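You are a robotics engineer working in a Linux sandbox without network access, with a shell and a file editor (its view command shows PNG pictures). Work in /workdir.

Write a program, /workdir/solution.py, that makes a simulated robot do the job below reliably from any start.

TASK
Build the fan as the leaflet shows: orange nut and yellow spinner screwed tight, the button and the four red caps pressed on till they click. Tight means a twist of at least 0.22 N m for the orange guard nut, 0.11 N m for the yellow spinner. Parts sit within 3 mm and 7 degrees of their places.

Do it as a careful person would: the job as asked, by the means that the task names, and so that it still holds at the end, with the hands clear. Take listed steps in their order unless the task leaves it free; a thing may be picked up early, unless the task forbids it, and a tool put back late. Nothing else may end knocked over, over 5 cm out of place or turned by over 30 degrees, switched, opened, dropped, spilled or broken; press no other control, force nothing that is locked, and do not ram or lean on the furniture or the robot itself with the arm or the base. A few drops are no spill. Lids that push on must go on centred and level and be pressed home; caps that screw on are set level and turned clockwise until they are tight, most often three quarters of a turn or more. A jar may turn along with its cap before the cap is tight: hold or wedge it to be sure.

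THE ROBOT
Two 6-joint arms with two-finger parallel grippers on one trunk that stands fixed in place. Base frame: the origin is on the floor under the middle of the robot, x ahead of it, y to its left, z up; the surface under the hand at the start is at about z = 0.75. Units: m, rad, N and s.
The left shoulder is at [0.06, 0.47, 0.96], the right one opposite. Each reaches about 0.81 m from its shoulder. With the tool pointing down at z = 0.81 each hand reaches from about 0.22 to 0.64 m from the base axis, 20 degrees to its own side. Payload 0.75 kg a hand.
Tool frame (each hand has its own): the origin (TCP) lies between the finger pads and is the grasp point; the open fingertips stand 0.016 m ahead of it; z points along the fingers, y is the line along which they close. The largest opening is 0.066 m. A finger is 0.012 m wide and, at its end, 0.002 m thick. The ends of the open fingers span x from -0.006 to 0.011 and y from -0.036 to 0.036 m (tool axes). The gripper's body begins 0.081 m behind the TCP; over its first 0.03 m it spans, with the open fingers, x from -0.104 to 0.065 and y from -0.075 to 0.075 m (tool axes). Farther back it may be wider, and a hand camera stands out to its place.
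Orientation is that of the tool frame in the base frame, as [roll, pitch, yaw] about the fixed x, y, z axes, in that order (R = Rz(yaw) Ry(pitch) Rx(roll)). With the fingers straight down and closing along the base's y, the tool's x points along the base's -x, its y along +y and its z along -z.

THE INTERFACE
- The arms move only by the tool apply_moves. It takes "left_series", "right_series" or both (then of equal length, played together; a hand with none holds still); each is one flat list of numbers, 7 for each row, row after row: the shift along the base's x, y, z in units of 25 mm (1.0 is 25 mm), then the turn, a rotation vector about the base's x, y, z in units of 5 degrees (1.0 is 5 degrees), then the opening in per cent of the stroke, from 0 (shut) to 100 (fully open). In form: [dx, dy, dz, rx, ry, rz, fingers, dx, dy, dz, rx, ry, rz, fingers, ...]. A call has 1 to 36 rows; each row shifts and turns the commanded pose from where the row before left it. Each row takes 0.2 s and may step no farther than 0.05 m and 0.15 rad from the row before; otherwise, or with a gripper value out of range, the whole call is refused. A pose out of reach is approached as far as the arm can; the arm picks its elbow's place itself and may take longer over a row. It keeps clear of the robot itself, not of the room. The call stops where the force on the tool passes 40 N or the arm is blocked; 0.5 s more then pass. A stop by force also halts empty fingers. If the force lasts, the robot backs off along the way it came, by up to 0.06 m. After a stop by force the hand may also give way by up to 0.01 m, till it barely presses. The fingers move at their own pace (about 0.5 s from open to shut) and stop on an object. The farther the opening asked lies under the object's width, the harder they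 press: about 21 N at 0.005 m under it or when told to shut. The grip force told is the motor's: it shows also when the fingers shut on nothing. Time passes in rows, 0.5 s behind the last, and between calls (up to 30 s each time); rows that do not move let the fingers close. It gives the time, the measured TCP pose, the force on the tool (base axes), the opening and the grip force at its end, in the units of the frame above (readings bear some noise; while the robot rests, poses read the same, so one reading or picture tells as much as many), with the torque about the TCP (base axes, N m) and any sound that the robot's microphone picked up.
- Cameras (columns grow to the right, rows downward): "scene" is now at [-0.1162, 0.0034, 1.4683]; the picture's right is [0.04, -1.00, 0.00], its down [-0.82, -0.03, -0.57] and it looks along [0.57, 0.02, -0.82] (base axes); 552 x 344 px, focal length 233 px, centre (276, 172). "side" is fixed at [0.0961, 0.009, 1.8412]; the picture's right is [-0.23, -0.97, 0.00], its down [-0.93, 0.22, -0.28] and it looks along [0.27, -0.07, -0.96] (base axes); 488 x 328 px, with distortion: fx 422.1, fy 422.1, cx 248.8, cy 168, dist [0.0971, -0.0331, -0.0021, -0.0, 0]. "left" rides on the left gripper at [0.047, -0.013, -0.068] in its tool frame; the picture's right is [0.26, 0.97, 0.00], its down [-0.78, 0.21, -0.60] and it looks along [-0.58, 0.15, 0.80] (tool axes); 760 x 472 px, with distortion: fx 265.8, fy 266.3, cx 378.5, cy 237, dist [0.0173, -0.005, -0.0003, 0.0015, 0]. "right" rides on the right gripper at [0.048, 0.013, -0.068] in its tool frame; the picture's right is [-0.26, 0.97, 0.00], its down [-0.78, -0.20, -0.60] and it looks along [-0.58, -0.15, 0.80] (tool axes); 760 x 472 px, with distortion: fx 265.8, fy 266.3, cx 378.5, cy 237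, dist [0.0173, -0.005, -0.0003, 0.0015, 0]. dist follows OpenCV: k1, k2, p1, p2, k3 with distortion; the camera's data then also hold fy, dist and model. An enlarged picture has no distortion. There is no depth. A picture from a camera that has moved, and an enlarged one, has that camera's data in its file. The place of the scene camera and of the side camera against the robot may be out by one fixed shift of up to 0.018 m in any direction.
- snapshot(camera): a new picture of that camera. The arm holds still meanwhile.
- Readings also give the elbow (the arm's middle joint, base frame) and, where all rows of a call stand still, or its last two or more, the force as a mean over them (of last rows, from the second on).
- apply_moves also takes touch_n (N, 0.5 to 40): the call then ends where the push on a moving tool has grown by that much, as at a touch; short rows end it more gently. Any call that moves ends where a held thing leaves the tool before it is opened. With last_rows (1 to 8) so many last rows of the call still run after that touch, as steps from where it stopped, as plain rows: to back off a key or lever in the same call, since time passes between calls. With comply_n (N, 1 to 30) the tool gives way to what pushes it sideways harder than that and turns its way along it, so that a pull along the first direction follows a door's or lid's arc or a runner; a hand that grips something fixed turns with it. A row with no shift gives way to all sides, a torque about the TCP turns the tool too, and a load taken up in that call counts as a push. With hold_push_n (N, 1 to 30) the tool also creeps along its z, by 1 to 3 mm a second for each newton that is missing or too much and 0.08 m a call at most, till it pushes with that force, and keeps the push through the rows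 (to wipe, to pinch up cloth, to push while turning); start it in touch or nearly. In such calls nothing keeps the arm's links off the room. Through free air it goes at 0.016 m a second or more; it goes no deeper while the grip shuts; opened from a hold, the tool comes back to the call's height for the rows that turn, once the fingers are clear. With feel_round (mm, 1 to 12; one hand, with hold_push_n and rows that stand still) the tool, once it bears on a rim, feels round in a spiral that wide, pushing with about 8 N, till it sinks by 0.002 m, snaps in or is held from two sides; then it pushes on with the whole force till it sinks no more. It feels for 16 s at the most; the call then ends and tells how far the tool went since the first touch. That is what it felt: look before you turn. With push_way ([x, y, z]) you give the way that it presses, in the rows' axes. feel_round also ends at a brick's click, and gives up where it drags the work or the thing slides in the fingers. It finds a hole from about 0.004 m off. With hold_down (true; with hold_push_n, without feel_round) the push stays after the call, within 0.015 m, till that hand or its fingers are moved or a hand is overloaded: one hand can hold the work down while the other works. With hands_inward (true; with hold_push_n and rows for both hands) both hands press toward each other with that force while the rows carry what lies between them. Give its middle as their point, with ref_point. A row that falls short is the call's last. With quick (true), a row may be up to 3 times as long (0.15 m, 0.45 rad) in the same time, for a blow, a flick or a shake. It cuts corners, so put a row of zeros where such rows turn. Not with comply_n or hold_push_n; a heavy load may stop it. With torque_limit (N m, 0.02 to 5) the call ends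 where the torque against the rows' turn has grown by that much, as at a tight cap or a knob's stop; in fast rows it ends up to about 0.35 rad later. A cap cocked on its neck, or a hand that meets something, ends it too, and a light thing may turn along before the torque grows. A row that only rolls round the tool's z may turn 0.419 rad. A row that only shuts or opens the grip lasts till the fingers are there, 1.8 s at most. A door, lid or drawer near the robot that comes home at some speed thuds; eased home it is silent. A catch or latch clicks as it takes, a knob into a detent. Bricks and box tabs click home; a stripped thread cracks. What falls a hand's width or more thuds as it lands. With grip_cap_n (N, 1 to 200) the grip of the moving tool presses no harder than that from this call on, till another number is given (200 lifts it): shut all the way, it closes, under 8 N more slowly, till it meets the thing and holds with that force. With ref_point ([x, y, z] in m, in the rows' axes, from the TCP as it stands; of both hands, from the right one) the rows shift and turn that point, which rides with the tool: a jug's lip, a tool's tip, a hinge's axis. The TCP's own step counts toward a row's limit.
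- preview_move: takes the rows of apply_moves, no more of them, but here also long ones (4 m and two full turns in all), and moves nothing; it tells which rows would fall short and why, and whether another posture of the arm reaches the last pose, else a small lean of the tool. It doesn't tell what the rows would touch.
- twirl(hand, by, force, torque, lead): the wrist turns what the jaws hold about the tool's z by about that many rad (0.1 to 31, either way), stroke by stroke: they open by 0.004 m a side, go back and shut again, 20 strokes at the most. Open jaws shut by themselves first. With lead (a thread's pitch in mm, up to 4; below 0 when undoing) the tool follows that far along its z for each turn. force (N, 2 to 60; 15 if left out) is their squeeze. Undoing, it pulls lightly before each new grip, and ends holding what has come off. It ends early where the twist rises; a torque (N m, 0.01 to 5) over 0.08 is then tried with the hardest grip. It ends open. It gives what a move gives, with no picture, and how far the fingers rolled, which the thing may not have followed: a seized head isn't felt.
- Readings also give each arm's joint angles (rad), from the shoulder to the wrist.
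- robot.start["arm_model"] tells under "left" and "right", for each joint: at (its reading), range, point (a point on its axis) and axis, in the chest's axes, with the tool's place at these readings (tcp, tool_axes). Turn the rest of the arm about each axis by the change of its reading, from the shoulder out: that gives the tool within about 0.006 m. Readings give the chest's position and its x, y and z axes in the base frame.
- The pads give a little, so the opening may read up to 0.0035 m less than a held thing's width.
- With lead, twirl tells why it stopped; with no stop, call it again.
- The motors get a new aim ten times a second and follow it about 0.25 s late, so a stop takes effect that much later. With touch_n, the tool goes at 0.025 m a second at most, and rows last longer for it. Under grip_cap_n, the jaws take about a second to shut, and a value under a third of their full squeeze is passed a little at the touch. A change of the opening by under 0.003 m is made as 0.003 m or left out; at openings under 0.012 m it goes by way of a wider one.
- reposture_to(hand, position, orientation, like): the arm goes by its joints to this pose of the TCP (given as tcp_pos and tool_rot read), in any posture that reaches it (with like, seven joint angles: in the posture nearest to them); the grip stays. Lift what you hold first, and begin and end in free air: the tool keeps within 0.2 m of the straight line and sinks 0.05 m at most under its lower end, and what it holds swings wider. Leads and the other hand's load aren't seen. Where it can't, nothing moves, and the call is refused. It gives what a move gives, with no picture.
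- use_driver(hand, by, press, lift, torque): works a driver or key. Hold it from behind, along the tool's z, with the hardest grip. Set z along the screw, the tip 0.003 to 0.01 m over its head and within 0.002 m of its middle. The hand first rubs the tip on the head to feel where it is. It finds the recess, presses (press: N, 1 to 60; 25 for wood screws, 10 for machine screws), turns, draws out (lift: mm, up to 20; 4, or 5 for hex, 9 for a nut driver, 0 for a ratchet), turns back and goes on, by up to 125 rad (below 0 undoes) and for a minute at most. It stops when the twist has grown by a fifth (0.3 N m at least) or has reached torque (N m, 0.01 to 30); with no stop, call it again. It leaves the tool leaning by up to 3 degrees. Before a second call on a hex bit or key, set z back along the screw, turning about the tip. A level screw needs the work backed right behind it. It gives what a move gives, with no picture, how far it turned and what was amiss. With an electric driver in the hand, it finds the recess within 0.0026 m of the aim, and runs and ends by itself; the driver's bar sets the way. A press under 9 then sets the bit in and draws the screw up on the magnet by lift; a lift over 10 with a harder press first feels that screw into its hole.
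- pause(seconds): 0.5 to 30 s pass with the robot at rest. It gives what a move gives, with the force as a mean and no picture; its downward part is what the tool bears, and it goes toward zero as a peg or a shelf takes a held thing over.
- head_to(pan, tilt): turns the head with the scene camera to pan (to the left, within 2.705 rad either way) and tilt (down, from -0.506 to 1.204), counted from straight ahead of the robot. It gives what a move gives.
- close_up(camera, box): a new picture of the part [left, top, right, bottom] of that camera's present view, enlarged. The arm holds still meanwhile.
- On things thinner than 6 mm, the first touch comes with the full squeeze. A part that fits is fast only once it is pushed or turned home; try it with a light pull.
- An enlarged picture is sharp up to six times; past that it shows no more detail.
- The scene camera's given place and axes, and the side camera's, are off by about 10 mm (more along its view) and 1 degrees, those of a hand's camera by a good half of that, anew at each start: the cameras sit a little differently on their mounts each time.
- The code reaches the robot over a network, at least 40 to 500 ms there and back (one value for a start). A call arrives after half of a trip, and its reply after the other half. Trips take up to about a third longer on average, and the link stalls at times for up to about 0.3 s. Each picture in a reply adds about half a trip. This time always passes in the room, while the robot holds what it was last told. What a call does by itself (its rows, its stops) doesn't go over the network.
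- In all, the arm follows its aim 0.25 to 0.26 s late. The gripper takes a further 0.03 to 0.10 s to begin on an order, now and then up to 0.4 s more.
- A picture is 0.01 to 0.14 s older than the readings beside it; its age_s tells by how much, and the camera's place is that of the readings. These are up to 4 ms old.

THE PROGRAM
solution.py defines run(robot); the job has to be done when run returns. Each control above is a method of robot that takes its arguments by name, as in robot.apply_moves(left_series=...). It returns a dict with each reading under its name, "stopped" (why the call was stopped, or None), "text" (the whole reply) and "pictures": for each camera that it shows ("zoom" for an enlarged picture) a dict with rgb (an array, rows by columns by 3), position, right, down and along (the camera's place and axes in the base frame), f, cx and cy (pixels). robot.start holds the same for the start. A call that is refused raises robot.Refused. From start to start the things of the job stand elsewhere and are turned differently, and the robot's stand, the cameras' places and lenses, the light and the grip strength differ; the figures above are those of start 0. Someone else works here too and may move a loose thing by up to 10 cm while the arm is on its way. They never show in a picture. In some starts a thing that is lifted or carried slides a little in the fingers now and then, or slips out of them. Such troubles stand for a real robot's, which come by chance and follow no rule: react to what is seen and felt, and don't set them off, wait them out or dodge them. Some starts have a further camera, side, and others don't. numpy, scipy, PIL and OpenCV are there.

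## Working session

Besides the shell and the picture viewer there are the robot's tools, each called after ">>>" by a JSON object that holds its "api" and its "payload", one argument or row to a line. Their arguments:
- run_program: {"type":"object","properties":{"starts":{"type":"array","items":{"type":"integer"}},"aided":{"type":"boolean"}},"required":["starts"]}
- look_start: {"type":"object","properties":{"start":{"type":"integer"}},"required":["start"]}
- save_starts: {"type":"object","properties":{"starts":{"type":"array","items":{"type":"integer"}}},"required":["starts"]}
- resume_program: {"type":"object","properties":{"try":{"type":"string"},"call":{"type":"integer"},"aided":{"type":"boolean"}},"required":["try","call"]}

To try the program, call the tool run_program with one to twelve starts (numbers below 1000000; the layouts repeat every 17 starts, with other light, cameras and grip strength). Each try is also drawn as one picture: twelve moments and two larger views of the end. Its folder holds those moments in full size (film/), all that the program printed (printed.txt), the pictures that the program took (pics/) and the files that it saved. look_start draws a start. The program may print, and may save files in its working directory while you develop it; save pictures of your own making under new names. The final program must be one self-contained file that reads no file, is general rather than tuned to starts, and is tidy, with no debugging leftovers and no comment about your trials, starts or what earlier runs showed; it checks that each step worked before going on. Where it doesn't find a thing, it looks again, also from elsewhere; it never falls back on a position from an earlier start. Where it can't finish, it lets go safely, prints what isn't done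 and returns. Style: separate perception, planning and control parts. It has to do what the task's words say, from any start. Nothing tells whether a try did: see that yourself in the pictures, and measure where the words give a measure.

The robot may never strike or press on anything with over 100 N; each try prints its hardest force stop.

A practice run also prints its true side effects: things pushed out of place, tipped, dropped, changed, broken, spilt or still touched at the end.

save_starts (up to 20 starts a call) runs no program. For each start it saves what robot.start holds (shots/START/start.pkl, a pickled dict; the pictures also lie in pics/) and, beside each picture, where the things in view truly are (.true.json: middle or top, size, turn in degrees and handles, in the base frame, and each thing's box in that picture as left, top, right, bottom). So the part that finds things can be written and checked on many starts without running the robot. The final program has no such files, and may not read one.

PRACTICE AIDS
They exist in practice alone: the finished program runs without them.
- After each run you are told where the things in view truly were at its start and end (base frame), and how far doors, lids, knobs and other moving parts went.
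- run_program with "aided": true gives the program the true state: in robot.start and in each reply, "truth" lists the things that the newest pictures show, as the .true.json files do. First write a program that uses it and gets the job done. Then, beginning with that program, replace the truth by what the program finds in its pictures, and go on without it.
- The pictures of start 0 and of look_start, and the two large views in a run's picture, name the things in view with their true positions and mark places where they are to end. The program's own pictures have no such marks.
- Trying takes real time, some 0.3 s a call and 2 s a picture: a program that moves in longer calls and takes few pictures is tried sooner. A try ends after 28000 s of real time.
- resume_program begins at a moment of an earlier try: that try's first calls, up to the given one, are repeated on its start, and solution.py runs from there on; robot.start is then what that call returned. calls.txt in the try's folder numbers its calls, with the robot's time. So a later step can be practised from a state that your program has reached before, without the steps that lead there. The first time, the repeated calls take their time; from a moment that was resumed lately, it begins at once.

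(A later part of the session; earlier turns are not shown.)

```bash
cd /workdir; cat src/f_track.py src/f_unseated.py src/f_search.py
```

```text
# ======================================================================================
# Perception: finding the parts and the fan
# ======================================================================================

LEAST_SCORE = {FOOT: 0.35, REAR: 0.2, FRONT: 0.13, GUARDS: 0.13, PROPELLER: 0.45, NUT: 0.22, SPINNER: 0.35,
               BUTTON: 0.25, CAP: 0.35}
LEAST_SHARE = 0.4
LEVEL = np.array([0.4, 0.4, 5]) * DEG       # how far a part that stands on the board may be turned from a guess


def lying_pose(kind):
    """A part on its side over the origin, its top towards x."""
    return pose([-kind.height / 2, 0, kind.radius], rot_y(np.pi / 2))


def middle_of(kind, place):
    return apply(place, kind.height / 2 * UP)


def settled(kind, place):
    """Where a part ends up on the board once it is let go at a pose just over it."""
    if tilt_of(place) < 1:
        return lifted(righted(place), BOARD_TOP - place[2, 3])
    return pose(np.r_[middle_of(kind, place)[:2], BOARD_TOP], rot_z(heading(place[:3, 2]))) @ lying_pose(kind)


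def end_for_end(kind, place):
    return place @ pose(kind.height * UP, rot_y(np.pi))


def stances(kind, point, world):
    """The ways in which a small part may rest over a point, likeliest first, as (pose, doubt of the turn) pairs."""
    beyond, doubt = world.beyond_board(point), 6 * MM
    if beyond < doubt:
        yield pose(np.r_[point[:2], BOARD_TOP]), LEVEL * [1, 1, 0.01]
    if beyond > kind.radius - doubt:
        yield pose(np.r_[point[:2], TABLE_TOP]), LEVEL * [1, 1, 0.01]
    if -doubt < beyond < kind.radius + doubt:
        outwards = unit([world.beyond_board(point + 1e-3 * axis) - beyond for axis in np.eye(3)])
        slope = np.arcsin((BOARD_TOP - TABLE_TOP) / (1.4 * kind.radius))
        leaning = pose(rotation=rot(np.cross(UP, outwards) * slope))
        middle = np.r_[point[:2], TABLE_TOP + kind.radius * np.sin(slope) + kind.height / 2 * np.cos(slope)]
        yield shifted(leaning, middle - middle_of(kind, leaning)), np.array([10, 10, 0.05]) * DEG
    for yaw in np.arange(12) * 30 * DEG:
        yield pose(np.r_[point[:2], world.floor(point)], rot_z(yaw)) @ lying_pose(kind), np.array([2, 2, 15]) * DEG


def settle_small(shot, kind, point, world, others):
    """Fits a small part that was seen over a point, whichever way it rests."""
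    best = None
    for rank, (guess, turn) in enumerate(stances(kind, point, world)):
        fit = measure(shot, kind, guess, others, np.array([5, 5, 1]) * MM, turn, 5 * MM)
        fit.share -= 0.04 * (tilt_of(guess) > 1)
        if best is None or fit.share > best.share + 0.02:
            best = fit
        if best.share > 0.93 and rank == 0:
            break
    return best


def hole_contrast(shot, kind, place, height):
    """How much the middle of one end of a knob differs in colour from the ring around it."""
    rings = [np.c_[circle(radius, 16), np.full(16, height)] for radius in (1 * MM, 2.2 * MM, 5 * MM, 6 * MM)]
    rgb = shot.colours(apply(place, np.array(rings)))[0]
    return float(np.abs(np.log(rgb[:2].sum(-1) + 20) - np.log(np.median(rgb[2:].sum(-1)) + 20)).mean())


def right_way_round(shot, kind, place):
    """Turns a knob's pose end for end if the end that faces the camera shows that it is the other one."""
    facing_share = unit(shot.camera[:3, 3] - middle_of(kind, place)) @ place[:3, 2]
    if kind is NUT or abs(facing_share) < 0.3:
        return place
    top_shows = facing_share > 0
    holed = hole_contrast(shot, kind, place, kind.height * top_shows) > 0.2
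    return end_for_end(kind, place) if holed == top_shows else place


def fit_candidate(shot, kind, place, world, others):
    """Fits a part at a place that a search has turned up."""
    if kind in SMALL:
        return settle_small(shot, kind, place[:3, 3], world, others)
    astride = world.beyond_board(place[:3, 3]) > -kind.radius and kind is not FOOT
    shift, turn = np.array([5, 5, 3 if astride else 1]) * MM, 4 * DEG if astride else LEVEL
    return measure(shot, kind, place, others, shift, turn, 7 * MM)


def refit(shot, world, part):
    """The best fit for a loose part that should be near its known place; None if nothing like it shows there."""
    kind, others = part.kind, world.without(part).parts
    point = middle_of(kind, part.place)
    floor = np.r_[point[:2], world.floor(point)]
    yaws = heading(part.place[:3, 0]) + np.arange(-3, 4) * 4 * DEG if kind.period else None
    found = [place for score, place in search(shot, kind, floor, (0.025, 0.025), yaws) if score > LEAST_SCORE[kind]]
    if kind in SMALL:
        found = sorted(found, key=lambda place: length(place[:2, 3] - point[:2])) + [pose(floor)]
    fits = [fit_candidate(shot, kind, place, world, others) for place in found[:1] if not world.is_astray(part)]
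    if not fits or fits[0].share < 0.9:
        fits.append(measure(shot, kind, part.place, others, 4 * MM, 5 * DEG, 6 * MM))
        fits[-1].share -= 0.05
    best = max(fits, key=lambda fit: fit.share)
    return best if best.share > LEAST_SHARE + 0.15 * (kind in SMALL) else None


def refind(shot, world, part):
    """The present pose of a loose part, turned like its known one where it looks the same; None if it is gone."""
    fit, kind = refit(shot, world, part), part.kind
    if fit is None or kind not in SMALL:
        return fit and fit.place
    place = fit.place if fit.place[:3, 2] @ part.place[:3, 2] > -0.7 else end_for_end(kind, fit.place)
    place = right_way_round(shot, kind, place)
    return pose(place[:3, 3], rot_between(part.place[:3, 2], place[:3, 2]) @ part.place[:3, :3])


def still_there(shot, world, part):
    fit = measure(shot, part.kind, part.place, world.without(part).parts, 1.5 * MM, 1 * DEG, 4 * MM)
    return fit.share > (0.7 if part.kind in SMALL else 0.35 if part.kind is FRONT else 0.5)


def accounted_for(shot, kind, place, parts):
    """Whether what was found at a place lies within one of these parts, or in line with one as the camera sees it."""
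    eye, point = shot.camera[:3, 3], middle_of(kind, place)
    for part in parts:
        middle = middle_of(part.kind, part.place)
        if part.kind is not FOOT and length(middle - point) < 0.7 * max(part.kind.radius, kind.radius) + 6 * MM:
            return True
        if part.kind.paint == kind.paint and length(np.cross(middle - eye, unit(point - eye))) < part.kind.radius + 5 * MM:
            return True
    ray = apply(inverse(shot.camera), point)
    return bool(first_hits(ray[None] / ray[2], shot.bodies(parts))[0][0] < ray[2]) and kind in SMALL


def missing_kinds(world):
    return [kind for kind in (REAR, PROPELLER, FRONT, NUT, SPINNER, CAP, BUTTON)
            for _ in range(sum(s.kind is kind for s in world.steps_left) - sum(p.kind is kind for p in world.loose))]


def is_other_guard(shot, world, kind, fit):
    """Whether a fit of one guard is rather a view of the other one."""
    other = {REAR: FRONT, FRONT: REAR}.get(kind)
    rival = other and refit(shot, world, Part(other, settled(other, fit.place)))
    return bool(rival) and rival.share > fit.share + 0.05


def find_missing(shot, world, kinds, least=0.5):
    """Adds to the world whichever of its missing parts of these kinds the shot shows."""
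    for kind in kinds:
        for score, place in search(shot, kind, world.board[:3, 3], BOARD_HALF + [0.07, 0.14]):
            if kind not in missing_kinds(world) or score < LEAST_SCORE[kind]:
                break
            if not accounted_for(shot, kind, place, world.parts):
                fit = fit_candidate(shot, kind, place, world, world.parts)
                if fit.share > (0.3 if kind is FRONT else least) and not is_other_guard(shot, world, kind, fit):
                    world.loose.append(Part(kind, fit.place))


def as_one(parts):
    """Parts as one kind, in the frame of the first."""
    frame = inverse(parts[0].place)
    return Kind("group", joined(*((part.kind.mesh, frame @ part.place) for part in parts)), parts[0].kind.paint)


def track_fan(shot, world, within, load=()):
    """Brings the fan's pose up to date, which may be this far off. Tells whether the fan was found."""
    anchor = world.on_fan(REAR) or world.foot
    kind = GUARDS if world.on_fan(FRONT) else anchor.kind
    others = [part for part in (*world.parts, *load) if part is not anchor and (kind, part.kind) != (GUARDS, FRONT)]
    guess = righted(anchor.place)
    guess[2, 3] = BOARD_TOP + (anchor.kind is REAR) * STEPS[1].home[2, 3]
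    shift, turn, reach, least = np.array([3, 3, 1]) * MM, LEVEL, 3 * MM, LEAST_SHARE
    if within > 5 * MM:
        turns = min(kind.period / 2, 12 * within)
        found = search(shot, kind, guess[:3, 3], (within, within), heading(guess[:3, 0]) + np.arange(-turns, turns, 0.06))
        if not found or found[0][0] < 0.5 * LEAST_SCORE[kind]:
            return False
        guess, reach = found[0][1], 6 * MM
        moved = guess @ inverse(anchor.place)
        others = [Part(part.kind, moved @ part.place) if part in world.fan else part for part in others]
    elif any(part.kind in (REAR, FRONT) for part in load):
        shift, turn, reach, least = np.array([1, 1, 0.7]) * MM, 0.5 * DEG, 2 * MM, 0.25
    shape = as_one([anchor, world.on_fan(FRONT)]) if kind is GUARDS else kind
    fit = measure(shot, shape, guess, others, shift, turn, reach)
    if fit.share < least or fit.share * fit.count < 16:
        return False
    world.move_fan(fit.place @ inverse(anchor.place))
    return True


def locate_fan(shot, world, load=()):
    """Tracks the fan in ever wider bounds, in case it has been moved."""
    return any(track_fan(shot, world, within, load) for within in (4 * MM, 25 * MM, 125 * MM))


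def seated_pose(shot, world, step, guess):
    """The pose of a part that has been let go over its seat; None if it does not show there."""
    play = 0.6 if step.kind in SMALL else 2
    shift, turn, best = np.array([play, play, 4]) * MM, np.array([2, 2, 3]) * DEG, None
    for yaw in np.arange(0, 90, 6) * DEG if step.kind is PROPELLER else [0.0]:
        fit = measure(shot, step.kind, guess @ pose(rotation=rot_z(yaw)), world.parts, shift, turn, 4 * MM)
        best = fit if best is None or fit.share > best.share else best
        if best.share > 0.8:
            break
    return best.place if best.share > LEAST_SHARE else None


def is_seated(step, error):
    """Whether a part with this pose in the frame of its home is on its seat, though perhaps not yet fastened."""
    tilt, turn = (7 * DEG, np.inf) if step.kind in SMALL or step.kind is PROPELLER else (2.2 * DEG, 4 * DEG)
    return (length(error[:2, 3]) < 3.5 * MM and error[2, 3] < step.rest + 3.5 * MM and tilt_of(error) < tilt
            and abs(heading(error[:3, 0])) < turn)


def held_pose(shot, kind, held, others):
    """A held part's pose in the tool frame; None if it does not show. It may have drooped or slid in the fingers."""
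    shift, turn = np.array([3, 0.4, 3]) * MM, np.array([1, 5, 2]) * DEG
    if kind is REAR:
        shift, turn = np.array([5, 2, 8]) * MM, np.array([6, 6, 3]) * DEG
    best = None
    for scale in (1, 3):
        fit = measure(shot, kind, shot.tool @ held, others, scale * shift, scale * turn, scale * 4 * MM, shot.tool[:3, :3])
        best = fit if best is None or fit.share > best.share + 0.03 else best
        if best.share > 0.85:
            break
    return inverse(shot.tool) @ best.place if best.share > LEAST_SHARE else None

# ======================================================================================
# Perception: finding a part that has fallen onto something
# ======================================================================================

VOXEL = 5 * MM


def paint_votes(shot, paint, points, parts):
    """How much each of an array of points shows a paint that these known parts do not account for."""
    view, flat = shot.views[0], points.reshape(-1, points.shape[-2], 3)
    known = np.zeros(view.rgb.shape[:2], np.uint8)
    for part in parts:
        mesh = part.kind.mesh
        quads = apply(inverse(shot.camera) @ part.place, mesh.points)[mesh.faces[mesh.paints == paint]]
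        for quad in view.project(quads[quads[..., 2].min(1) > 0.02]):
            cv2.fillConvexPoly(known, np.round(quad).astype(np.int32), 1)
    pixels = view.project(apply(inverse(shot.camera), flat)).astype(np.float32)
    known = cv2.remap(cv2.dilate(known, np.ones((3, 3))), pixels, None, cv2.INTER_NEAREST)
    rgb, seen = shot.colours(flat)
    return (likeness(rgb, paint) * seen * (known == 0)).reshape(points.shape[:-1])


def attitudes(kind, steepest, spacing):
    """Rotations, about evenly spaced, that lean a part by up to an angle."""
    leans = [level(way) * lean for lean in np.arange(0, steepest + 1e-6, spacing)
             for way in np.linspace(0, 2 * np.pi, max(1, round(2 * np.pi * np.sin(lean) / spacing)), endpoint=False)]
    return [rot(lean) @ rot_z(yaw) for lean in leans for yaw in np.arange(0, kind.period or 0.1, 15 * DEG)]


def stray_places(shots, world, kind, centre):
    """Poses, likeliest first, at which several shots agree on a part somewhere over the table."""
    half = np.array([0.3, 0.6]) if kind in SMALL else np.full(2, 0.2 + kind.radius / 2)
    layer = level_grid(np.r_[centre[:2], TABLE_TOP], half, VOXEL)
    points = layer + np.arange(56)[:, None, None, None] * VOXEL * UP
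    votes = sum(paint_votes(shot, kind.paint, points, world.parts) for shot in shots)
    votes *= apply(inverse(world.board), layer)[..., 0] < BOARD_HALF[0] + 0.03
    spectrum, cloud, found = fft.rfftn(votes.astype(np.float32)), cloud_of(kind.mesh), []
    for rotation in [np.eye(3)] if kind in SMALL else attitudes(kind, 60 * DEG, 12 * DEG):
        shape = np.zeros(votes.shape, np.float32)
        np.add.at(shape, tuple(np.round(cloud @ rotation.T / VOXEL).astype(int).T[::-1]), 1 / len(cloud))
        scores = fft.irfftn(spectrum * fft.rfftn(shape).conj(), votes.shape)
        for _ in range(3 if kind in SMALL else 1):
            best = np.unravel_index(np.argmax(scores), scores.shape)
            found.append((float(scores[best]), pose(points[best], rotation)))
            scores[tuple(slice(max(0, k - 8), k + 9) for k in best)] = 0
    return [place for score, place in sorted(found, key=lambda pair: -pair[0]) if score > 0.6]


def all_ways_round(kind, middle):
    return [pose(middle - kind.height / 2 * turn[:, 2], turn) for turn in attitudes(kind, 90 * DEG, 30 * DEG)]


def fit_stray(shots, world, kind, guesses):
    """The pose near one of several guesses that all shots bear out best; None if none of them shows the part."""
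    best, best_share = None, 0.35 if kind is FRONT else 0.5
    for place in guesses:
        cover, fits = spread(5 * MM, 15 * DEG), []
        for reach, shot in itertools.product((8 * MM, 3 * MM), shots):
            fit = measure_with(shot, kind, place, world.parts, cover, reach)
            if fit.count > 20:
                place, cover = fit.place, fit.cover + spread(1.5 * MM, 2 * DEG)
            fits.append(fit)
        shares = sorted(fit.share for fit in fits[len(shots):] if fit.count > 20)
        if len(shares) > 1 and np.mean(shares[-3:]) > best_share:
            best, best_share = place, np.mean(shares[-3:])
    if best is not None and kind in SMALL:
        for shot in shots:
            best = right_way_round(shot, kind, best)
    return best

# ======================================================================================
# Perception: searching pictures for parts
# ======================================================================================

CELL = 2.5 * MM             # the grid on which pictures are laid out as seen from above


@dataclass
class Shot:
    """Views taken from one place, the finer ones last."""
    views: list
    camera: np.ndarray      # the camera's pose in the base frame
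    tool: np.ndarray        # the pose of the hand that carries the camera
    fingers: list           # that hand's (mesh, pose in the camera) bodies

    def colours(self, points):
        """The colours at a two-dimensional array of points, and whether each point is in sight."""
        points = apply(inverse(self.camera), points)
        rgb, seen = np.zeros(points.shape, np.float32), np.zeros(points.shape[:2], bool)
        for view in self.views:
            pixels = view.project(points)
            inside = view.inside(pixels) & (points[..., 2] > 0)
            rgb[inside], seen = view.colours(pixels)[inside], seen | inside
        if self.fingers:
            rays = np.ones((*points[::3, ::3].shape[:2], 3))
            rays[..., :2] = points[::3, ::3, :2] / np.maximum(points[::3, ::3, 2:], 1e-4)
            hidden = np.isfinite(first_hits(rays.reshape(-1, 3), self.fingers)[0]).reshape(rays.shape[:2])
            seen &= np.kron(hidden, np.ones((3, 3)))[:seen.shape[0], :seen.shape[1]] == 0
        return rgb, seen

    def bodies(self, parts):
        """What may hide a thing: the fingers and these parts."""
        return self.fingers + [(part.kind.mesh, inverse(self.camera) @ part.place) for part in parts]


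def level_grid(centre, half, cell=CELL):
    """A level grid of points around a centre; rows run along y and columns along x."""
    x, y = (cell * np.arange(-int(h / cell), int(h / cell) + 1) for h in half)
    return np.stack([*np.meshgrid(x, y), np.zeros((len(y), len(x)))], -1) + centre


def balanced(wanted, unwanted, strictness=1):
    return (wanted / wanted.sum() - strictness * unwanted / unwanted.sum()).astype(np.float32)


@functools.cache
def stencil_of(kind):
    """A part from above as (height, weights) layers: positive on its paint and negative around it."""
    mesh, middle = kind.mesh, int(kind.radius / CELL) + 6
    top = np.full((2 * middle + 1,) * 2, -1.0, np.float32)
    fine = cv2.resize(top, None, fx=5, fy=5)
    for face in np.argsort(mesh.centres[:, 2]):
        if mesh.normals[face, 2] > 0.3:
            corners = (mesh.points[mesh.faces[face], :2] / CELL + middle) * 5 + 2
            height = mesh.centres[face, 2] if mesh.paints[face] == kind.paint else -1.0
            cv2.fillPoly(fine, [np.round(corners).astype(np.int32)], height)
    top = fine[2::5, 2::5]
    near, far = (cv2.dilate(top, cv2.getStructuringElement(cv2.MORPH_ELLIPSE, (size, size))) for size in (5, 11))
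    weights = balanced(top >= 0, (near < 0) & (far >= 0), 2 if kind.paint == DARK else 1)
    heights = np.where(top >= 0, top, far)
    layers = np.where(weights != 0, np.floor(heights / (30 * MM)), -1)
    return [(float(np.median(heights[layers == k])), weights * (layers == k)) for k in np.unique(layers) if k >= 0]


def best_places(shot, stencil, paint, yaws, centre, half, cell=CELL):
    """Where a stencil matches a shot best, as (score, pose) pairs with the best first."""
    border = len(stencil[0][1]) // 2
    grid = level_grid(centre, np.add(half, (border + 0.5) * cell), cell)
    maps = []
    for height, _ in stencil:
        rgb, seen = shot.colours(grid + height * UP)
        if paint == DARK and seen.any():
            rgb *= max(1.0, MAT_COLOUR.max() / (np.median(rgb[seen].max(-1)) + 1))
        maps.append((likeness(rgb, paint) * seen).astype(np.float32))
    scores = []
    for yaw in yaws:
        turn = cv2.getRotationMatrix2D((border, border), -yaw / DEG, 1)
        scores.append(sum(cv2.matchTemplate(picture, cv2.warpAffine(weights, turn, weights.shape), cv2.TM_CCORR)
                          for picture, (_, weights) in zip(maps, stencil)))
    best, which = np.max(scores, 0), np.argmax(scores, 0)
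    rows, columns = np.nonzero((best == cv2.dilate(best, np.ones((7, 7)))) & (best > 0.1))
    found = [(float(best[r, c]), pose(grid[r + border, c + border], rot_z(yaws[which[r, c]])))
             for r, c in zip(rows, columns)]
    return sorted(found, key=lambda pair: -pair[0])


def search(shot, kind, centre, half, yaws=None):
    """The places in a level rectangle where an upright part seems to stand."""
    if yaws is None:
        yaws = np.arange(0, kind.period, 8 * MM / kind.radius) if kind.period else [0.0]
    return best_places(shot, stencil_of(kind), kind.paint, yaws, centre, half)


def find_board(shot):
    """The board's pose: a rectangle with no bare wood in it and bare wood all round it."""
    cell, band = 5 * MM, 30 * MM
    outside = (np.abs(level_grid(np.zeros(3), [BOARD_HALF[1] + 3 * band] * 2, cell)[..., :2]) - BOARD_HALF).max(-1)
    weights = balanced((outside > 0) & (outside < band), (outside <= 0) & (outside > -band))
    found = best_places(shot, [(0.0, weights)], WOOD, np.arange(-16, 16.5) * DEG, WORK_PLACE, (0.2, 0.3), cell)
    return found[0][1] if found and found[0][0] > 0.3 else None


def white_balance(shot, centre, half, parts=()):
    """The gains that give the bare mat in a level rectangle its true colour."""
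    grid = level_grid(centre, half, 2 * CELL)
    rgb, bare = shot.colours(grid)
    for part in parts:
        bare &= np.linalg.norm(grid[..., :2] - part.place[:2, 3], axis=-1) > part.kind.radius + 20 * MM
    return MAT_COLOUR / np.median(rgb[bare], 0) if bare.sum() > 100 else np.ones(3)


def measure_with(shot, kind, guess, others, cover, reach):
    """Fits a part near a guess that has this covariance. All is in the base frame."""
    near = [part for part in others if length((part.place - guess)[:3, 3]) < part.kind.radius + kind.radius + 0.12]
    prior = Fit(guess, cover, 0.0, 0).moved(inverse(shot.camera))
    return fit_shape(shot.views, kind.mesh, prior.place, prior.cover, shot.bodies(near), reach).moved(shot.camera)


def measure(shot, kind, guess, others, shift, turn, reach=4 * MM, axes=np.eye(3)):
    """Fits a part near a guess that is good to a shift and a turn in these axes."""
    return measure_with(shot, kind, guess, others, spread(shift, turn, axes), reach)
```

```bash
cd /workdir; cat src/i_holds.py; ls dev; cat dev/calls.py dev/strokes.py
```

```text
# ======================================================================================
# Planning: how to hold a part and where to take it
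# ======================================================================================

FULL_OPENING = 66 * MM
LOOK_BACK = 55 * MM         # how far short of a part the hand stops to look at it
HOVER = 12 * MM             # how high a part is held over its seat for the last look
STEEPEST = 38 * DEG         # how far the hand can lean just above the board
RELAY_COST = 3.0
LYING_COST = 12.0
YAWS = np.arange(24) * 15 * DEG


@dataclass
class Grip:
    """Where the pads take a part."""
    height: float
    width: float
    gap: float = 14 * MM    # how much wider the fingers open to pass it
    radius: float = 0.0     # how far from its axis

    @property
    def wide(self):
        return min(FULL_OPENING, self.width + self.gap)

    @property
    def loose(self):
        """The opening that just frees the part."""
        return self.width + 8 * MM


GRIPS = {FOOT: Grip(107 * MM, 27 * MM), REAR: Grip(36 * MM, 5 * MM, 23 * MM, 85.5 * MM),
         FRONT: Grip(51 * MM, 40 * MM), PROPELLER: Grip(24.5 * MM, 32.2 * MM), NUT: Grip(10 * MM, 47.7 * MM),
         SPINNER: Grip(12 * MM, 27 * MM), BUTTON: Grip(11 * MM, 22 * MM), CAP: Grip(12 * MM, 16 * MM)}


def hold_pose(kind, side, tilt, hand=1):
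    """The tool's pose in a part's frame. A leaning hand holds nearer to its tips, which keeps them off the floor."""
    grip, rotation = GRIPS[kind], facing(side, tilt)
    pad = np.array([3.6, 0, 11 + 3 * np.sin(2 * tilt) ** 2]) * MM
    height = grip.height if abs(tilt) < 2 else kind.height - grip.height
    return pose(height * UP + hand * grip.radius * level(side + np.pi / 2) - rotation @ pad, rotation)


def likenesses(kind):
    """The turns about its axis that make no difference to a part's fit."""
    return turns_about_z(np.arange(4) * np.pi / 2 if kind in (REAR, FRONT) else YAWS)


@functools.cache
def holds_of(kind):
    """The tilts of the distinct ways to hold a part, and their poses by way and by likeness."""
    tilts = [0, 8, 15, 22, 28, 33, 38, 42] + [52, 58, 90, 142, 148] * (kind in SMALL)
    ways = list(itertools.product(YAWS[:6] if kind in (REAR, FRONT) else [0.0],
                                  np.unique(np.outer(tilts, [DEG, -DEG])), (1, -1) if kind is REAR else (1,)))
    return np.array([way[1] for way in ways]), np.array([likenesses(kind) @ hold_pose(kind, *way) for way in ways])


def tilt_cost(tilts):
    steepness = (np.minimum(np.abs(tilts), 50 * DEG) / (30 * DEG)) ** 2
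    return 0.5 * (steepness + steepness ** 2) * np.where(tilts < 0, 1.3, 1)


def add_crowding(costs, obstacles, tools, opening, chain=None):
    """Adds the crowding to the costs of tool poses, leaving out those that cannot be the least in their row."""
    sums = np.full(costs.shape, np.inf)
    for row in np.ndindex(costs.shape[:-1]):
        for k in np.argsort(costs[row]):
            if costs[row][k] >= sums[row].min():
                break
            sums[row][k] = costs[row][k] + obstacles.crowding(tools[row][k], opening, chain)
    return sums


def pick_costs(chain, kind, tools, obstacles=None):
    """What it costs to take or leave a part at each of an array of tool poses."""
    costs = chain.strain(tools) + 0.2 * chain.strain(backed(tools, LOOK_BACK)) + 5 * tools[..., 2, 1] ** 2
    costs[tools[..., 2, 2] > -np.cos(48 * DEG)] = np.inf
    return add_crowding(costs, obstacles, tools, GRIPS[kind].wide, chain) if obstacles else costs


def seat_costs(chain, step, tools, obstacles=None):
    """What it costs to bring a part home with each of an array of tool poses."""
    costs = chain.strain(lifted(tools, step.over + HOVER)) + 0.2 * chain.strain(tools)
    costs[tools[..., 2, 2] > -np.cos(48 * DEG)] = np.inf
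    return add_crowding(costs, obstacles, tools, GRIPS[step.kind].loose, chain) if obstacles else costs


@functools.cache
def seat_crowding(step):
    """The crowding of each of a part's holds at its seat, which is the same wherever the fan stands."""
    place = pose(WORK_PLACE)
    obstacles = Obstacles(World(place, None, []).before(step, place), walls=False)
    return np.array([[obstacles.crowding(tool, GRIPS[step.kind].loose) if tilt_of(tool) > 132 * DEG else np.inf
                      for tool in way] for way in place @ step.home @ holds_of(step.kind)[1]])


def seat_costs_by_way(chain, step, foot_place, obstacles=None):
    tilts, holds = holds_of(step.kind)
    costs = seat_costs(chain, step, foot_place @ step.home @ holds, obstacles)
    return (costs if obstacles else costs + seat_crowding(step)).min(1) + tilt_cost(tilts)


@dataclass
class Transfer:
    """A part to be taken by an arm with a hold; it goes to a spot on the board, or else to a step's seat."""
    cost: float
    side: str = None
    part: Part = None
    hold: np.ndarray = None
    spot: np.ndarray = None
    step: Step = None


NO_TRANSFER = Transfer(np.inf)


def cheapest(plans):
    return min([NO_TRANSFER, *plans], key=lambda plan: plan.cost)


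def plan_fitting(chains, world, parts, step):
    """The best way to take one of these parts straight to its seat."""
    holds, obstacles, plans = holds_of(step.kind)[1], Obstacles(world), []
    for side, chain in chains.items():
        seats = seat_costs_by_way(chain, step, world.foot.place, obstacles)
        ways = np.flatnonzero(np.isfinite(seats))
        for part in parts if len(ways) else []:
            costs = pick_costs(chain, part.kind, part.place @ holds[ways], obstacles) + seats[ways, None]
            best = np.unravel_index(np.argmin(costs), costs.shape)
            plans.append(Transfer(costs[best], side, part, holds[ways][best], step=step))
    return cheapest(plans)


def plan_seating(chain, world, step, held):
    """The turn about its axis with which a part in the hand is best brought home; None if there is none."""
    turns = likenesses(step.kind) if step.kind in (REAR, FRONT) else turns_about_z(np.arange(72) * 5 * DEG)
    tools = world.seat(step) @ turns @ inverse(held)
    costs = seat_costs(chain, step, tools, Obstacles(world))
    return turns[np.argmin(costs)] if np.isfinite(costs.min()) else None


def plan_push(chains, world, step):
    """How the shut fingertips are best set on the top of a part at its home."""
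    obstacles, plans = Obstacles(world.before(step, world.foot.place)), []
    tips = np.array([3.6 * MM, 0, FINGER_SECTIONS[-1, 0]])
    for (side, chain), tilt in itertools.product(chains.items(), np.array([0, 10, 20, 30, 40]) * DEG):
        holds = np.array([pose(step.kind.height * UP - facing(yaw, tilt) @ tips, facing(yaw, tilt)) for yaw in YAWS])
        tools = world.seat(step) @ holds
        costs = add_crowding(chain.strain(lifted(tools, 15 * MM)) + tilt_cost(tilt), obstacles, tools, 0.0, chain)
        plans.append(Transfer(costs.min(), side, world.fitted[step], holds[np.argmin(costs)], step=step))
    return cheapest(plans)


def plan_viewpoint(chains, world, part, axis=None):
    """An arm and a pose from which its camera sees a part from close by, along an axis if one is given."""
    obstacles, sight, point = Obstacles(world), unit(np.array([-47.0, 0, 68])), middle_of(part.kind, part.place)
    rotations = [facing(yaw, tilt * DEG) for yaw in YAWS for tilt in (-15, 0, 15, 30)]
    tools = np.array([pose(point - distance * turn @ sight, turn) for turn in rotations for distance in (0.08, 0.12, 0.16)])
    rays = tools[:, :3, :3] @ sight
    others = cKDTree(np.vstack([apply(other.place, other.kind.cloud) for other in world.parts if other is not part]))
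    gaps = others.query(point - rays[:, None] * np.linspace(0.01, 0.16, 31)[:, None], distance_upper_bound=AMPLE)[0]
    costs = 20 * np.linalg.norm(tools[:, :3, 3] - point, axis=1) + 2 * shortfall(gaps, 12 * MM).sum(1)
    costs += 4 * (1 + rays[:, 2]) if axis is None else 12 * shortfall(np.abs(rays @ axis), 0.65)
    options = [(cost, side, tool) for side, chain in chains.items() for cost, tool in zip(costs + chain.strain(tools), tools)]
    for cost, side, tool in sorted(options, key=lambda option: option[0]):
        if np.isfinite(cost) and obstacles.room(chains[side], tool, FULL_OPENING) > 15 * MM:
            return side, tool
    return None, None


def plan_lowering(chain, world, kind, spot, hold, held):
    """The tool's pose for setting down a part that lies in the hand otherwise than the planned hold has it."""
    planned, obstacles = spot @ hold, Obstacles(world)
    righting = rotvec(rot_between((planned @ held)[:3, 2], spot[:3, 2]))
    for share in (1.0, 0.5, 0.0):
        tool = nudged(planned, np.r_[0, 0, 0, share * righting])
        points = apply(tool @ held, kind.mesh.points)
        tool = shifted(tool, np.r_[(spot - tool @ held)[:2, 3], (world.floor(points) - points[:, 2]).max()])
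        if np.isfinite(chain.strain(tool) + obstacles.crowding(tool, GRIPS[kind].wide, chain)):
            break
    return tool


def resting_pose(kind, tilt):
    """How a part that is held with a tilt is set down: upright or on its side, or at a lean that it drops back from."""
    lying = abs(tilt) > 70 * DEG
    rotation = rot_y(np.sign(tilt) * max(lying * np.pi / 2, abs(tilt) - STEEPEST))
    middle, lowest = rotation[0, 2] * kind.height / 2, (kind.mesh.points @ rotation[2]).min()
    return pose([-middle * lying, 0, -lowest], rotation)


def free_spots(kind, board, taken):
    """Places on the board where a part can stand clear of these points, and what their nearness costs."""
    margin = [55 * MM, -61 * MM] if kind is FRONT else min(kind.radius, 40 * MM) + 15 * MM
    spots = apply(board, level_grid(np.zeros(3), BOARD_HALF - margin, 20 * MM).reshape(-1, 3))
    gaps = cKDTree(taken[:, :2]).query(spots[:, :2])[0] - kind.radius
    return spots[gaps > 15 * MM], 2 * shortfall(gaps[gaps > 15 * MM], 60 * MM) ** 2


class Prospect:
    """How a part could be taken on from one place or another once its turn has come, with the foot at a station."""

    def __init__(self, chains, world, part, station):
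        steps = world.steps_for(part.kind)
        self.chains, self.kind = chains, part.kind
        due = steps[0] is world.steps_left[0] and station is world.foot.place
        self.world = (world if due else world.before(steps[0], station)).without(part)
        self.obstacles = Obstacles(self.world)
        self.seats = {side: np.min([seat_costs_by_way(chain, step, station, self.obstacles) for step in steps], 0)
                      for side, chain in chains.items()}

    def cost(self, place, exact=True):
        """The cost of taking it to its seat if it stands, else of standing it up."""
        tilts, holds = holds_of(self.kind)
        best = np.inf
        for side, chain in self.chains.items():
            after = self.seats[side] if tilt_of(place) < 1 else np.where(np.abs(tilts) < 70 * DEG, LYING_COST, np.inf)
            ways = np.isfinite(after)
            picks = pick_costs(chain, self.kind, place @ holds[ways], self.obstacles if exact else None)
            best = (picks + after[ways, None]).min(initial=best)
        return best


def relay_options(chain, side, part, picks, spots, spot_costs):
    """Ways for an arm to set a part down, costed as if nothing else stood near the spot."""
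    tilts, holds = holds_of(part.kind)
    ways = np.flatnonzero(np.isfinite(picks.min(1)))
    if not len(ways):
        return
    chosen = holds[ways, np.argmin(picks[ways], 1)]
    tools = turns_about_z(YAWS) @ np.array([resting_pose(part.kind, tilts[way]) @ holds[way, 0] for way in ways])[:, None]
    way_costs = picks.min(1) + tilt_cost(tilts) + LYING_COST * (np.abs(tilts) > 70 * DEG)
    for spot, spot_cost in zip(spots, spot_costs):
        costs = pick_costs(chain, part.kind, shifted(tools, spot)) + way_costs[ways, None]
        for way, turn in zip(*np.unravel_index(np.argsort(costs, None)[:24:4], costs.shape)):
            place = shifted(tools[way, turn], spot) @ inverse(chosen[way])
            yield Transfer(costs[way, turn] + spot_cost, side, part, chosen[way], place)


def plan_relay(chains, world, part, station, keep_clear=()):
    """The best way to set a part down so that it can be fitted when the foot is at a station."""
    kind, prospect, rest = part.kind, Prospect(chains, world, part, station), world.without(part)
    now, meanwhile = Obstacles(world), Obstacles(rest)
    spots, costs = free_spots(kind, world.board, np.vstack([rest.cloud(), prospect.world.cloud(), *keep_clear]))
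    costs += np.linalg.norm(spots - part.place[:3, 3], axis=1) + [prospect.cost(pose(spot), False) for spot in spots]
    options = [plan for side, chain in chains.items() for plan in relay_options(
        chain, side, part, pick_costs(chain, kind, part.place @ holds_of(kind)[1], now), spots, costs)]
    plans = []
    for plan in sorted(options, key=lambda plan: plan.cost):
        if len(plans) == 20 or plan.cost >= cheapest(plans).cost:
            break
        plan.cost += meanwhile.crowding(plan.spot @ plan.hold, GRIPS[kind].wide, chains[plan.side])
        if np.isfinite(plan.cost):
            rest_place = settled(kind, plan.spot)
            plan.cost += prospect.cost(rest_place) - min(prospect.cost(rest_place, False), LYING_COST)
            plans += [plan] * bool(np.isfinite(plan.cost))
    return cheapest(plans)


def plan_unloading(chain, world, taken):
    """A spot for a part that was taken for a transfer which cannot be done."""
    kind, obstacles = taken.part.kind, Obstacles(world)
    picks = np.where(np.abs(holds_of(kind)[1] - taken.hold).max((2, 3)) < 1e-6, 0, np.inf)
    spots, costs = free_spots(kind, world.board, world.cloud())
    costs += 3 * np.linalg.norm(spots - taken.part.place[:3, 3], axis=1)
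    options = sorted(relay_options(chain, taken.side, taken.part, picks, spots, costs), key=lambda plan: plan.cost)
    return next((plan for plan in options if np.isfinite(
        plan.cost + obstacles.crowding(plan.spot @ plan.hold, GRIPS[kind].wide, chain))), NO_TRANSFER)


def plan_fetching(chains, world, part, station, keep_clear=()):
    """A relay for a part, or else for one that stands in the way of the hand that would take it."""
    plan = plan_relay(chains, world, part, station, keep_clear)
    if plan.part:
        return plan
    plan = plan_relay(chains, World(world.board, world.foot, [part], world.fitted), part, station, keep_clear)
    if not plan.part:
        return plan
    tool = part.place @ plan.hold
    hand = apply(tool, HAND_CLOUD)
    for other in sorted(world.without(part).loose, key=lambda other: length((other.place - part.place)[:3, 3])):
        if Obstacles(World(world.board, other, []), walls=False).hand_room(tool, GRIPS[part.kind].wide) < 5 * MM:
            low = hand[hand[:, 2] < BOARD_TOP + other.kind.height]
            plan = plan_relay(chains, world, other, station, [low, *keep_clear])
            if plan.part:
                return plan
    return NO_TRANSFER
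aims.py
aims2.py
aims3.py
aims4.py
body.py
build.py
c1.py
c2.py
cal16.py
calls.py
ctl0.py
e1.py
e10.py
e2.py
e3.py
e4.py
e5.py
e6.py
e7.py
e8.py
e9.py
foot2.py
fr.py
fr2.py
fr3.py
fr4.py
fr5.py
fr6.py
fr7.py
fr8.py
geo.py
geo1.py
geo2.py
geo3.py
geo4.py
geo5.py
geo6.py
h0.py
h0x.py
kin1.py
kin_old.py
lay.py
lib0.py
mk0.py
mont.py
off.py
p1.py
p10.py
p11.py
p12.py
p13.py
p14.py
p15.py
p16.py
p17.py
p2.py
p3.py
p4.py
p5.py
p6.py
p7.py
p8.py
p9.py
plan1.py
plot.py
rep.py
s1.py
strokes.py
sub.py
t1.py
t2.py
tr.py
twist.py
v1.py
v2.py
v3.py
view.py
wrap.py
x_body.py
x_feel.py
"""calls.py RUN a b : readings of the moving arm"""
exec(open('/workdir/dev/rep.py').read())
np.set_printoptions(precision=1,suppress=True,linewidth=200)
r=Run(sys.argv[1]); a,b=int(sys.argv[2]),int(sys.argv[3]); j=load_job(Rb,[d for d in r.L['states'] if d['call']<=a or d is r.L['states'][0]][-1])
for c in range(a,b+1):
    n,k,rep=r.L['calls'][c-r.n0-1]
    side=next((s for s in ('left','right') if s+'_series' in k),None)
    if not side: print(c,n); continue
    j.link.readings=rep; arm=j.arms[side]; t=arm.tool; rows=np.array(k[side+'_series']).reshape(-1,7)
    print(c,side[0],len(rows),'d',rows[:,:3].sum(0)*25,'p',t[:3,3]*1e3,'z',t[:2,2]/DEG,'q6 %.2f o %.1f g %.0f'%(arm.angles[5],arm.opening*1e3,arm.reading('finger_force')),'F',np.array(arm.reading('ft_force')),'tw %.2f'%arm.twist,{a:b for a,b in k.items() if 'series' not in a and a!='push_way'} or '',rep.get('heard') or '',(rep['stopped'] or '')[28:60])
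exec(open('/workdir/dev/rep.py').read())
for name in sys.argv[1:]:
    r=Run(name); print(name); line=''; prev=None; C=r.L['calls']
    for i,(n,k,rep) in enumerate(C):
        side=next((s for s in ('left','right') if s+'_series' in k),None)
        if n=='snapshot' and line: print(line); line=''
        if not side or k.get('grip_cap_n',200)>100: continue
        P=[np.array(C[m][2][side+'_tcp_pos'])*1e3 for m in (i-1,i,i+1)]; o=[C[m][2][side+'_opening']*1e3 for m in (i,i+1)]
        if not line: line='  %d '%(i+1+r.n0); p0=P[0]
        line+='| %.0f,%.0f z%+.0f o%.0f>%.0f '%(length((P[1]-P[0])[:2]),length((P[2]-P[1])[:2]),P[2][2]-p0[2],o[0]*10,o[1]*10)
```

```bash
cd /workdir; cat dev/rep.py dev/wrap.py | head -150; for s in 0 1 3 6; do echo == $s; cat runs/058_start$s/printed.txt | cut -c1-160 | grep -v "^act" | head -30; done
```

```text
"""Replays shots of a run offline."""
exec(open('/workdir/dev/off.py').read())
_w=open('/workdir/dev/wrap.py').read()
exec(_w[_w.index('KINDS ='):_w.index('RESUME =')]); exec(_w[_w.index('def load_world'):_w.index('def dump_lens')]); exec(_w[_w.index('def load_job'):_w.index('def patch')])
class Rb: start={}
class Run:
    def __init__(s,name):
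        s.dir=glob.glob(f'/workdir/runs/{name}*')[0]; s.L=pickle.load(open(s.dir+'/log.pkl','rb'))
        s.files=[f for f in sorted(glob.glob(s.dir+'/pics/*.png'),key=lambda f:(int(os.path.basename(f).split('_')[0]),f)) if not os.path.basename(f).startswith('000_')]
        s.n0=s.L.get('n0',0)
        if s.n0: s.files=s.files[len(s.files)-sum(len(r['pictures']) if 'pictures' in r else 0 for n,k,r in s.L['calls']):] if 0 else [f for f in s.files if os.path.basename(f).split('_')[0]!=os.path.basename(s.files[0]).split('_')[0]]
    def index(s,call): return min(range(len(s.L['shots'])),key=lambda i:abs(s.L['shots'][i]['state']['call']-call))
    def pic(s,k):
        f=s.files[k]; d=json.load(open(f[:-4]+'.json')); d['rgb']=cv2.imread(f)[:,:,::-1]; return d
    def shot(s,call):
        d=s.L['shots'][s.index(call)]; j=load_job(Rb,d['state']); lens=j.scene if d['camera']=='scene' else j.arms[d['camera']].lens
        return j,lens.shot([View(s.pic(d['first']+k),lens.gains) for k in range(d['count'])],d['opening'])
    def after(s,call):
        c=s.L['shots'][s.index(call)]['state']['call']
        return load_job(Rb,min([d for d in s.L['states']+[x['state'] for x in s.L['shots']] if d['call']>=c and d is not s.L['shots'][s.index(call)]['state']],key=lambda d:d['call']))
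    def truth(s,call):
        for n,k,r in s.L['calls'][:call-s.n0][::-1]:
            if n=='snapshot' and r.get('truth'): return r['truth']
def overlay(shot,parts,v=-1,scale=1,others=()):
    view=shot.views[v]; items=[]
    for p in parts:
        pl=inverse(shot.camera)@p.place; o=outline_of(view,p.kind.mesh,pl,shot.bodies([q for q in [*parts,*others] if q is not p]))
        if len(o.edges)<3: continue
        pts,px,n=o.locate(p.kind.mesh,pl); span=int(np.clip(.6*MM*view.f/np.median(pts[:,2]),2,70)); off,clear=find_edges(o,px,n,span)
        good=(clear>.3)&(np.abs(off)<3*np.hypot(.35,.07*MM*view.f/pts[:,2])); items+=[(px[good],(0,255,0)),(px[~good],(255,0,255))]
    return draw(view,items,scale)


# ---------------------------------------------------------------- development wrapper
import pickle, sys, time, base64, zlib, traceback, re
np.set_printoptions(precision=1, suppress=True, linewidth=200)
KINDS = {k.name: k for k in (FOOT, REAR, FRONT, PROPELLER, NUT, SPINNER, BUTTON, CAP)}
TRUE_NAMES = {'foot': 'fan foot with motor', 'rear guard': 'rear guard', 'front guard': 'front guard', 'propeller': 'blue propeller',
              'nut': 'orange guard nut', 'spinner': 'yellow spinner', 'button': 'black push button', 'cap': 'red guard cap'}
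RESUME = @RESUME@
STOP = @STOP@
class D:
    calls = []; shots = []; states = []; lines = []; pics = 0; job = None; truth = []; n0 = 0; depth = 0; t0 = time.time(); setbacks = 0
_print = print
def note(*a):
    D.lines.append('%4d %s' % (D.n0 + len(D.calls), '  ' * D.depth + ' '.join(str(x) for x in a)))
def print(*a):
    D.setbacks += 'Setback' in str(a[0]); note('PRINT', *a); _print(D.n0 + len(D.calls), *a)
def dump_world(w):
    if w is None: return None
    return dict(board=w.board, foot=w.foot.place, loose=[(p.kind.name, p.place) for p in w.loose], fitted=[(STEPS.index(s), p.place) for s, p in w.fitted.items()])
def load_world(d):
    return World(d['board'], Part(FOOT, squared(d['foot'])), [Part(KINDS[n], squared(p)) for n, p in d['loose']], {STEPS[i]: Part(STEPS[i].kind, squared(p)) for i, p in d['fitted']})
def dump_lens(l): return l and dict(told=l.told, errors=l.errors.copy(), gains=l.gains)
def dump_job(j):
    return dict(call=D.n0 + len(D.calls), world=dump_world(j.world), scene=dump_lens(j.scene), station=j.station, surveyed=j.surveyed,
                pending=j.pending and STEPS.index(j.pending), fast=j.fastened, start=D.start,
                load=j.load and dict(side=j.load.arm.side, kind=j.load.kind.name, held=j.load.held, hold=j.load.plan.hold),
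                arms={s: dict(lens=dump_lens(a.lens), aim=a.aim, aim_known=a.aim_known, lead=a.lead, sag=a.sag, fingers=a.fingers) for s, a in j.arms.items()},
                readings={k: v for k, v in j.link.readings.items() if k not in ('pictures', 'truth', 'text')})
def load_job(robot, d):
    j = Job.__new__(Job); j.link = Link(robot); j.link.readings = d['readings']; j.arms = {}
    for s, v in d['arms'].items():
        a = j.arms[s] = Arm.__new__(Arm); a.link, a.side, a.chain = j.link, s, Chain(d['start'], s)
        a.lens = Lens(v['lens']['told'], a.chain); a.lens.errors[:], a.lens.gains = v['lens']['errors'], v['lens']['gains']
        for k in ('aim', 'aim_known', 'lead', 'sag', 'fingers'): setattr(a, k, v[k])
    j.chains = {s: a.chain for s, a in j.arms.items()}
    j.scene = Lens(d['scene']['told']); j.scene.errors, j.scene.gains = d['scene']['errors'], d['scene']['gains']
    j.world = d['world'] and load_world(d['world']); j.station, j.surveyed = d['station'], d['surveyed']; j.pending = None if d.get('pending') is None else STEPS[d['pending']]; j.fastened = int(d.get('fast') or 0)
    if d['load']:
        l = d['load']; p = Part(KINDS[l['kind']], j.arms[l['side']].tool @ l['held']); j.load = Load(j.arms[l['side']], p, l['held'], Transfer(0, l['side'], p, l.get('hold')))
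    return j
def patch(owner, name):
    def deco(f):
        old = owner[name] if isinstance(owner, dict) else getattr(owner, name)
        new = lambda *a, **k: f(old, *a, **k)
        if isinstance(owner, dict): owner[name] = new
        else: setattr(owner, name, new)
    return deco
G = globals()
@patch(Link, 'call')
def _(old, s, name, **k):
    try: r = old(s, name, **k)
    except Setback as e:
        note('REFUSED', name, e); raise
    D.calls.append((name, k, {a: b for a, b in r.items() if a not in ('pictures',)}))
    D.pics += len(r.get('pictures') or {})
    if r.get('truth') is not None and name in ('snapshot',): D.truth = r['truth']
    if r.get('stopped') or r.get('heard'): note('REPLY', re.sub('stopped in row|the commanded pose.*', '', str(r.get('stopped'))), r.get('heard'))
    return r
def versus(kind, place):
    best = None
    for t in D.truth:
        if t['name'] == TRUE_NAMES.get(kind.name):
            c = middle_of(kind, place) if kind is not FOOT else apply(place, [.0293, 0, .078])
            e = (c - t['centre']) * 1e3
            if best is None or length(e) < length(best[0]): best = e, t
    return '' if best is None else 'err %s tilt %s' % (best[0], best[1].get('tilt')) + (' yaw %s' % best[1].get('yaw') if kind in (REAR, FRONT) else '')
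def show(kind, p): return '%s %s tilt %.1f yaw %.1f %s' % (kind.name, p[:3, 3] * 1e3, tilt_of(p) / DEG, heading(p[:3, 0]) / DEG, versus(kind, p))
D.quiet = False
@patch(G, 'measure')
def _(old, shot, kind, guess, *a, **k):
    f = old(shot, kind, guess, *a, **k)
    if not D.quiet: note('. %.2f/%d' % (f.share, f.count), show(kind, f.place), 'moved', difference(f.place, guess) * [1e3, 1e3, 1e3, 57.3, 57.3, 57.3])
    return f
@patch(G, 'settle_small')
def _(old, shot, kind, *a):
    q, D.quiet = D.quiet, True; f = old(shot, kind, *a); D.quiet = q
    note('.s %.2f/%d' % (f.share, f.count), show(kind, f.place)); return f
@patch(G, 'hole_contrast')
def _(old, *a):
    r = old(*a); note('.hole %.2f' % r); return r
@patch(G, 'sight_fingers')
def _(old, *a):
    r = old(*a); note('.fingers', r and '%.2f/%d' % (r.fit.share, r.fit.count)); return r
@patch(Crew, 'shoot')
def _(old, s, camera, lens, subjects=(), opening=None):
    first = D.pics; shot = old(s, camera, lens, subjects, opening)
    note('shot', len(D.shots), camera, len(shot.views))
    D.shots.append(dict(camera=camera, first=first, count=len(shot.views), opening=opening, state=dump_job(s), stack=[f.name for f in traceback.extract_stack() if f.name not in ('_', '<lambda>')][-5:]))
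    return shot
def brief(x):
    if isinstance(x, Transfer):
        return 'no plan' if not x.part else '%s %s tilt %.0f cost %.1f %s' % (x.side, show(x.part.kind, x.part.place), angle_between(x.hold[:3, 2], -UP) / DEG * np.sign(-x.hold[2, 0] + 1e-9), x.cost,
            'step %d' % STEPS.index(x.step) if x.step else 'to %s' % (x.spot[:3, 3] * 1e3))
    if isinstance(x, Step): return x.kind.name
    if isinstance(x, Arm): return x.side
    if isinstance(x, Part): return x.kind.name
    if isinstance(x, (float, np.floating)): return '%.4f' % x
    if isinstance(x, np.ndarray): return str(x[:3, 3] * 1e3) if x.shape == (4, 4) else str(x * 1e3) if x.size < 7 else ''
    if isinstance(x, (tuple,)): return ' '.join(map(brief, x))
    return '' if isinstance(x, (Shot, list, World, dict)) else str(x)
def trace(owner, name, after=None):
    @patch(owner, name)
    def _(old, s, *a, **k):
        note(name, *map(brief, a)); D.depth += 1; t = time.process_time()
        try: r = old(s, *a, **k)
        finally: D.depth -= 1
        if r is not None or after: note(' ->', brief(r), after(s, *a) if after else '', '(%.0fs)' % (time.process_time() - t) if time.process_time() - t > 3 else '')
        return r
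for n in 'grasp take set_down drag bring_home insert height_on_seat centre_over screw_on push_on let_go sight_seat recover put_back next_transfer try_viewpoint'.split(): trace(Job, n)
trace(Job, 'watch_load', lambda s, *a: 'held %s %s o %.1f' % (s.load.held[:3, 3] * 1e3, s.load.held[:3, 2] / DEG, s.load.arm.opening * 1e3))
trace(Job, 'survey', lambda s: '\n      '.join([''] + [show(p.kind, p.place) for p in s.world.parts] + ['board %s %.1f' % (s.world.board[:3, 3] * 1e3, heading(s.world.board[:3, 0]) / DEG)]))
trace(Job, 'calibrate_arm', lambda s, a, *_: '%s %s scene %s' % (a.lens.errors[:3] * 1e3, a.lens.errors[3:] / DEG, s.scene.errors[:6] * [1e3, 1e3, 1e3, 57, 57, 57]))
for n in ('tighten',): trace(Job, n, lambda s, a, *_: 'twist %.2f q6 %.2f' % (a.twist, a.angles[5]))
@patch(Arm, 'push')
def _(old, s, *a, **k):
    before = s.tool; old(s, *a, **k); t = s.link.readings['text']; note('push', *a, k, 'moved', difference(s.tool, before) * [1e3, 1e3, 1e3, 57, 57, 57], 'F', np.array(s.reading('ft_force')), re.findall('first touch: (.*)', t))
trace(G, 'plan_station')
@patch(Arm, 'creep')
== 0
66 Setback: the cap is not where it was.
491 Setback: the right arm stopped: stopped in row 13 (right hand): the held thing left the tool; the commanded pose is now the measured one.
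550 Setback: the right arm stopped: stopped in row 6 (right hand): the held thing left the tool; the commanded pose is now the measured one.
577 Setback: the right arm stopped: stopped in row 6 (right hand): the held thing left the tool; the commanded pose is now the measured one.
halted
calls 581 cpu 272 wall 1281
== 1
677 Setback: the cap is not where it was.
halted
calls 754 cpu 219 wall 1446
== 3
110 Setback: the fingers shut to 0 mm on the spinner.
559 Setback: the front guard is not on its seat.
593 Setback: the front guard is nowhere to be seen.
627 Setback: the front guard is nowhere to be seen.
halted
calls 627 cpu 128 wall 1067
== 6
562 Setback: the cap is not on its seat.
679 Setback: the cap is not on its seat.
717 Setback: the cap is not where it was.
750 Setback: the cap is not where it was.
halted
calls 750 cpu 131 wall 1318
```

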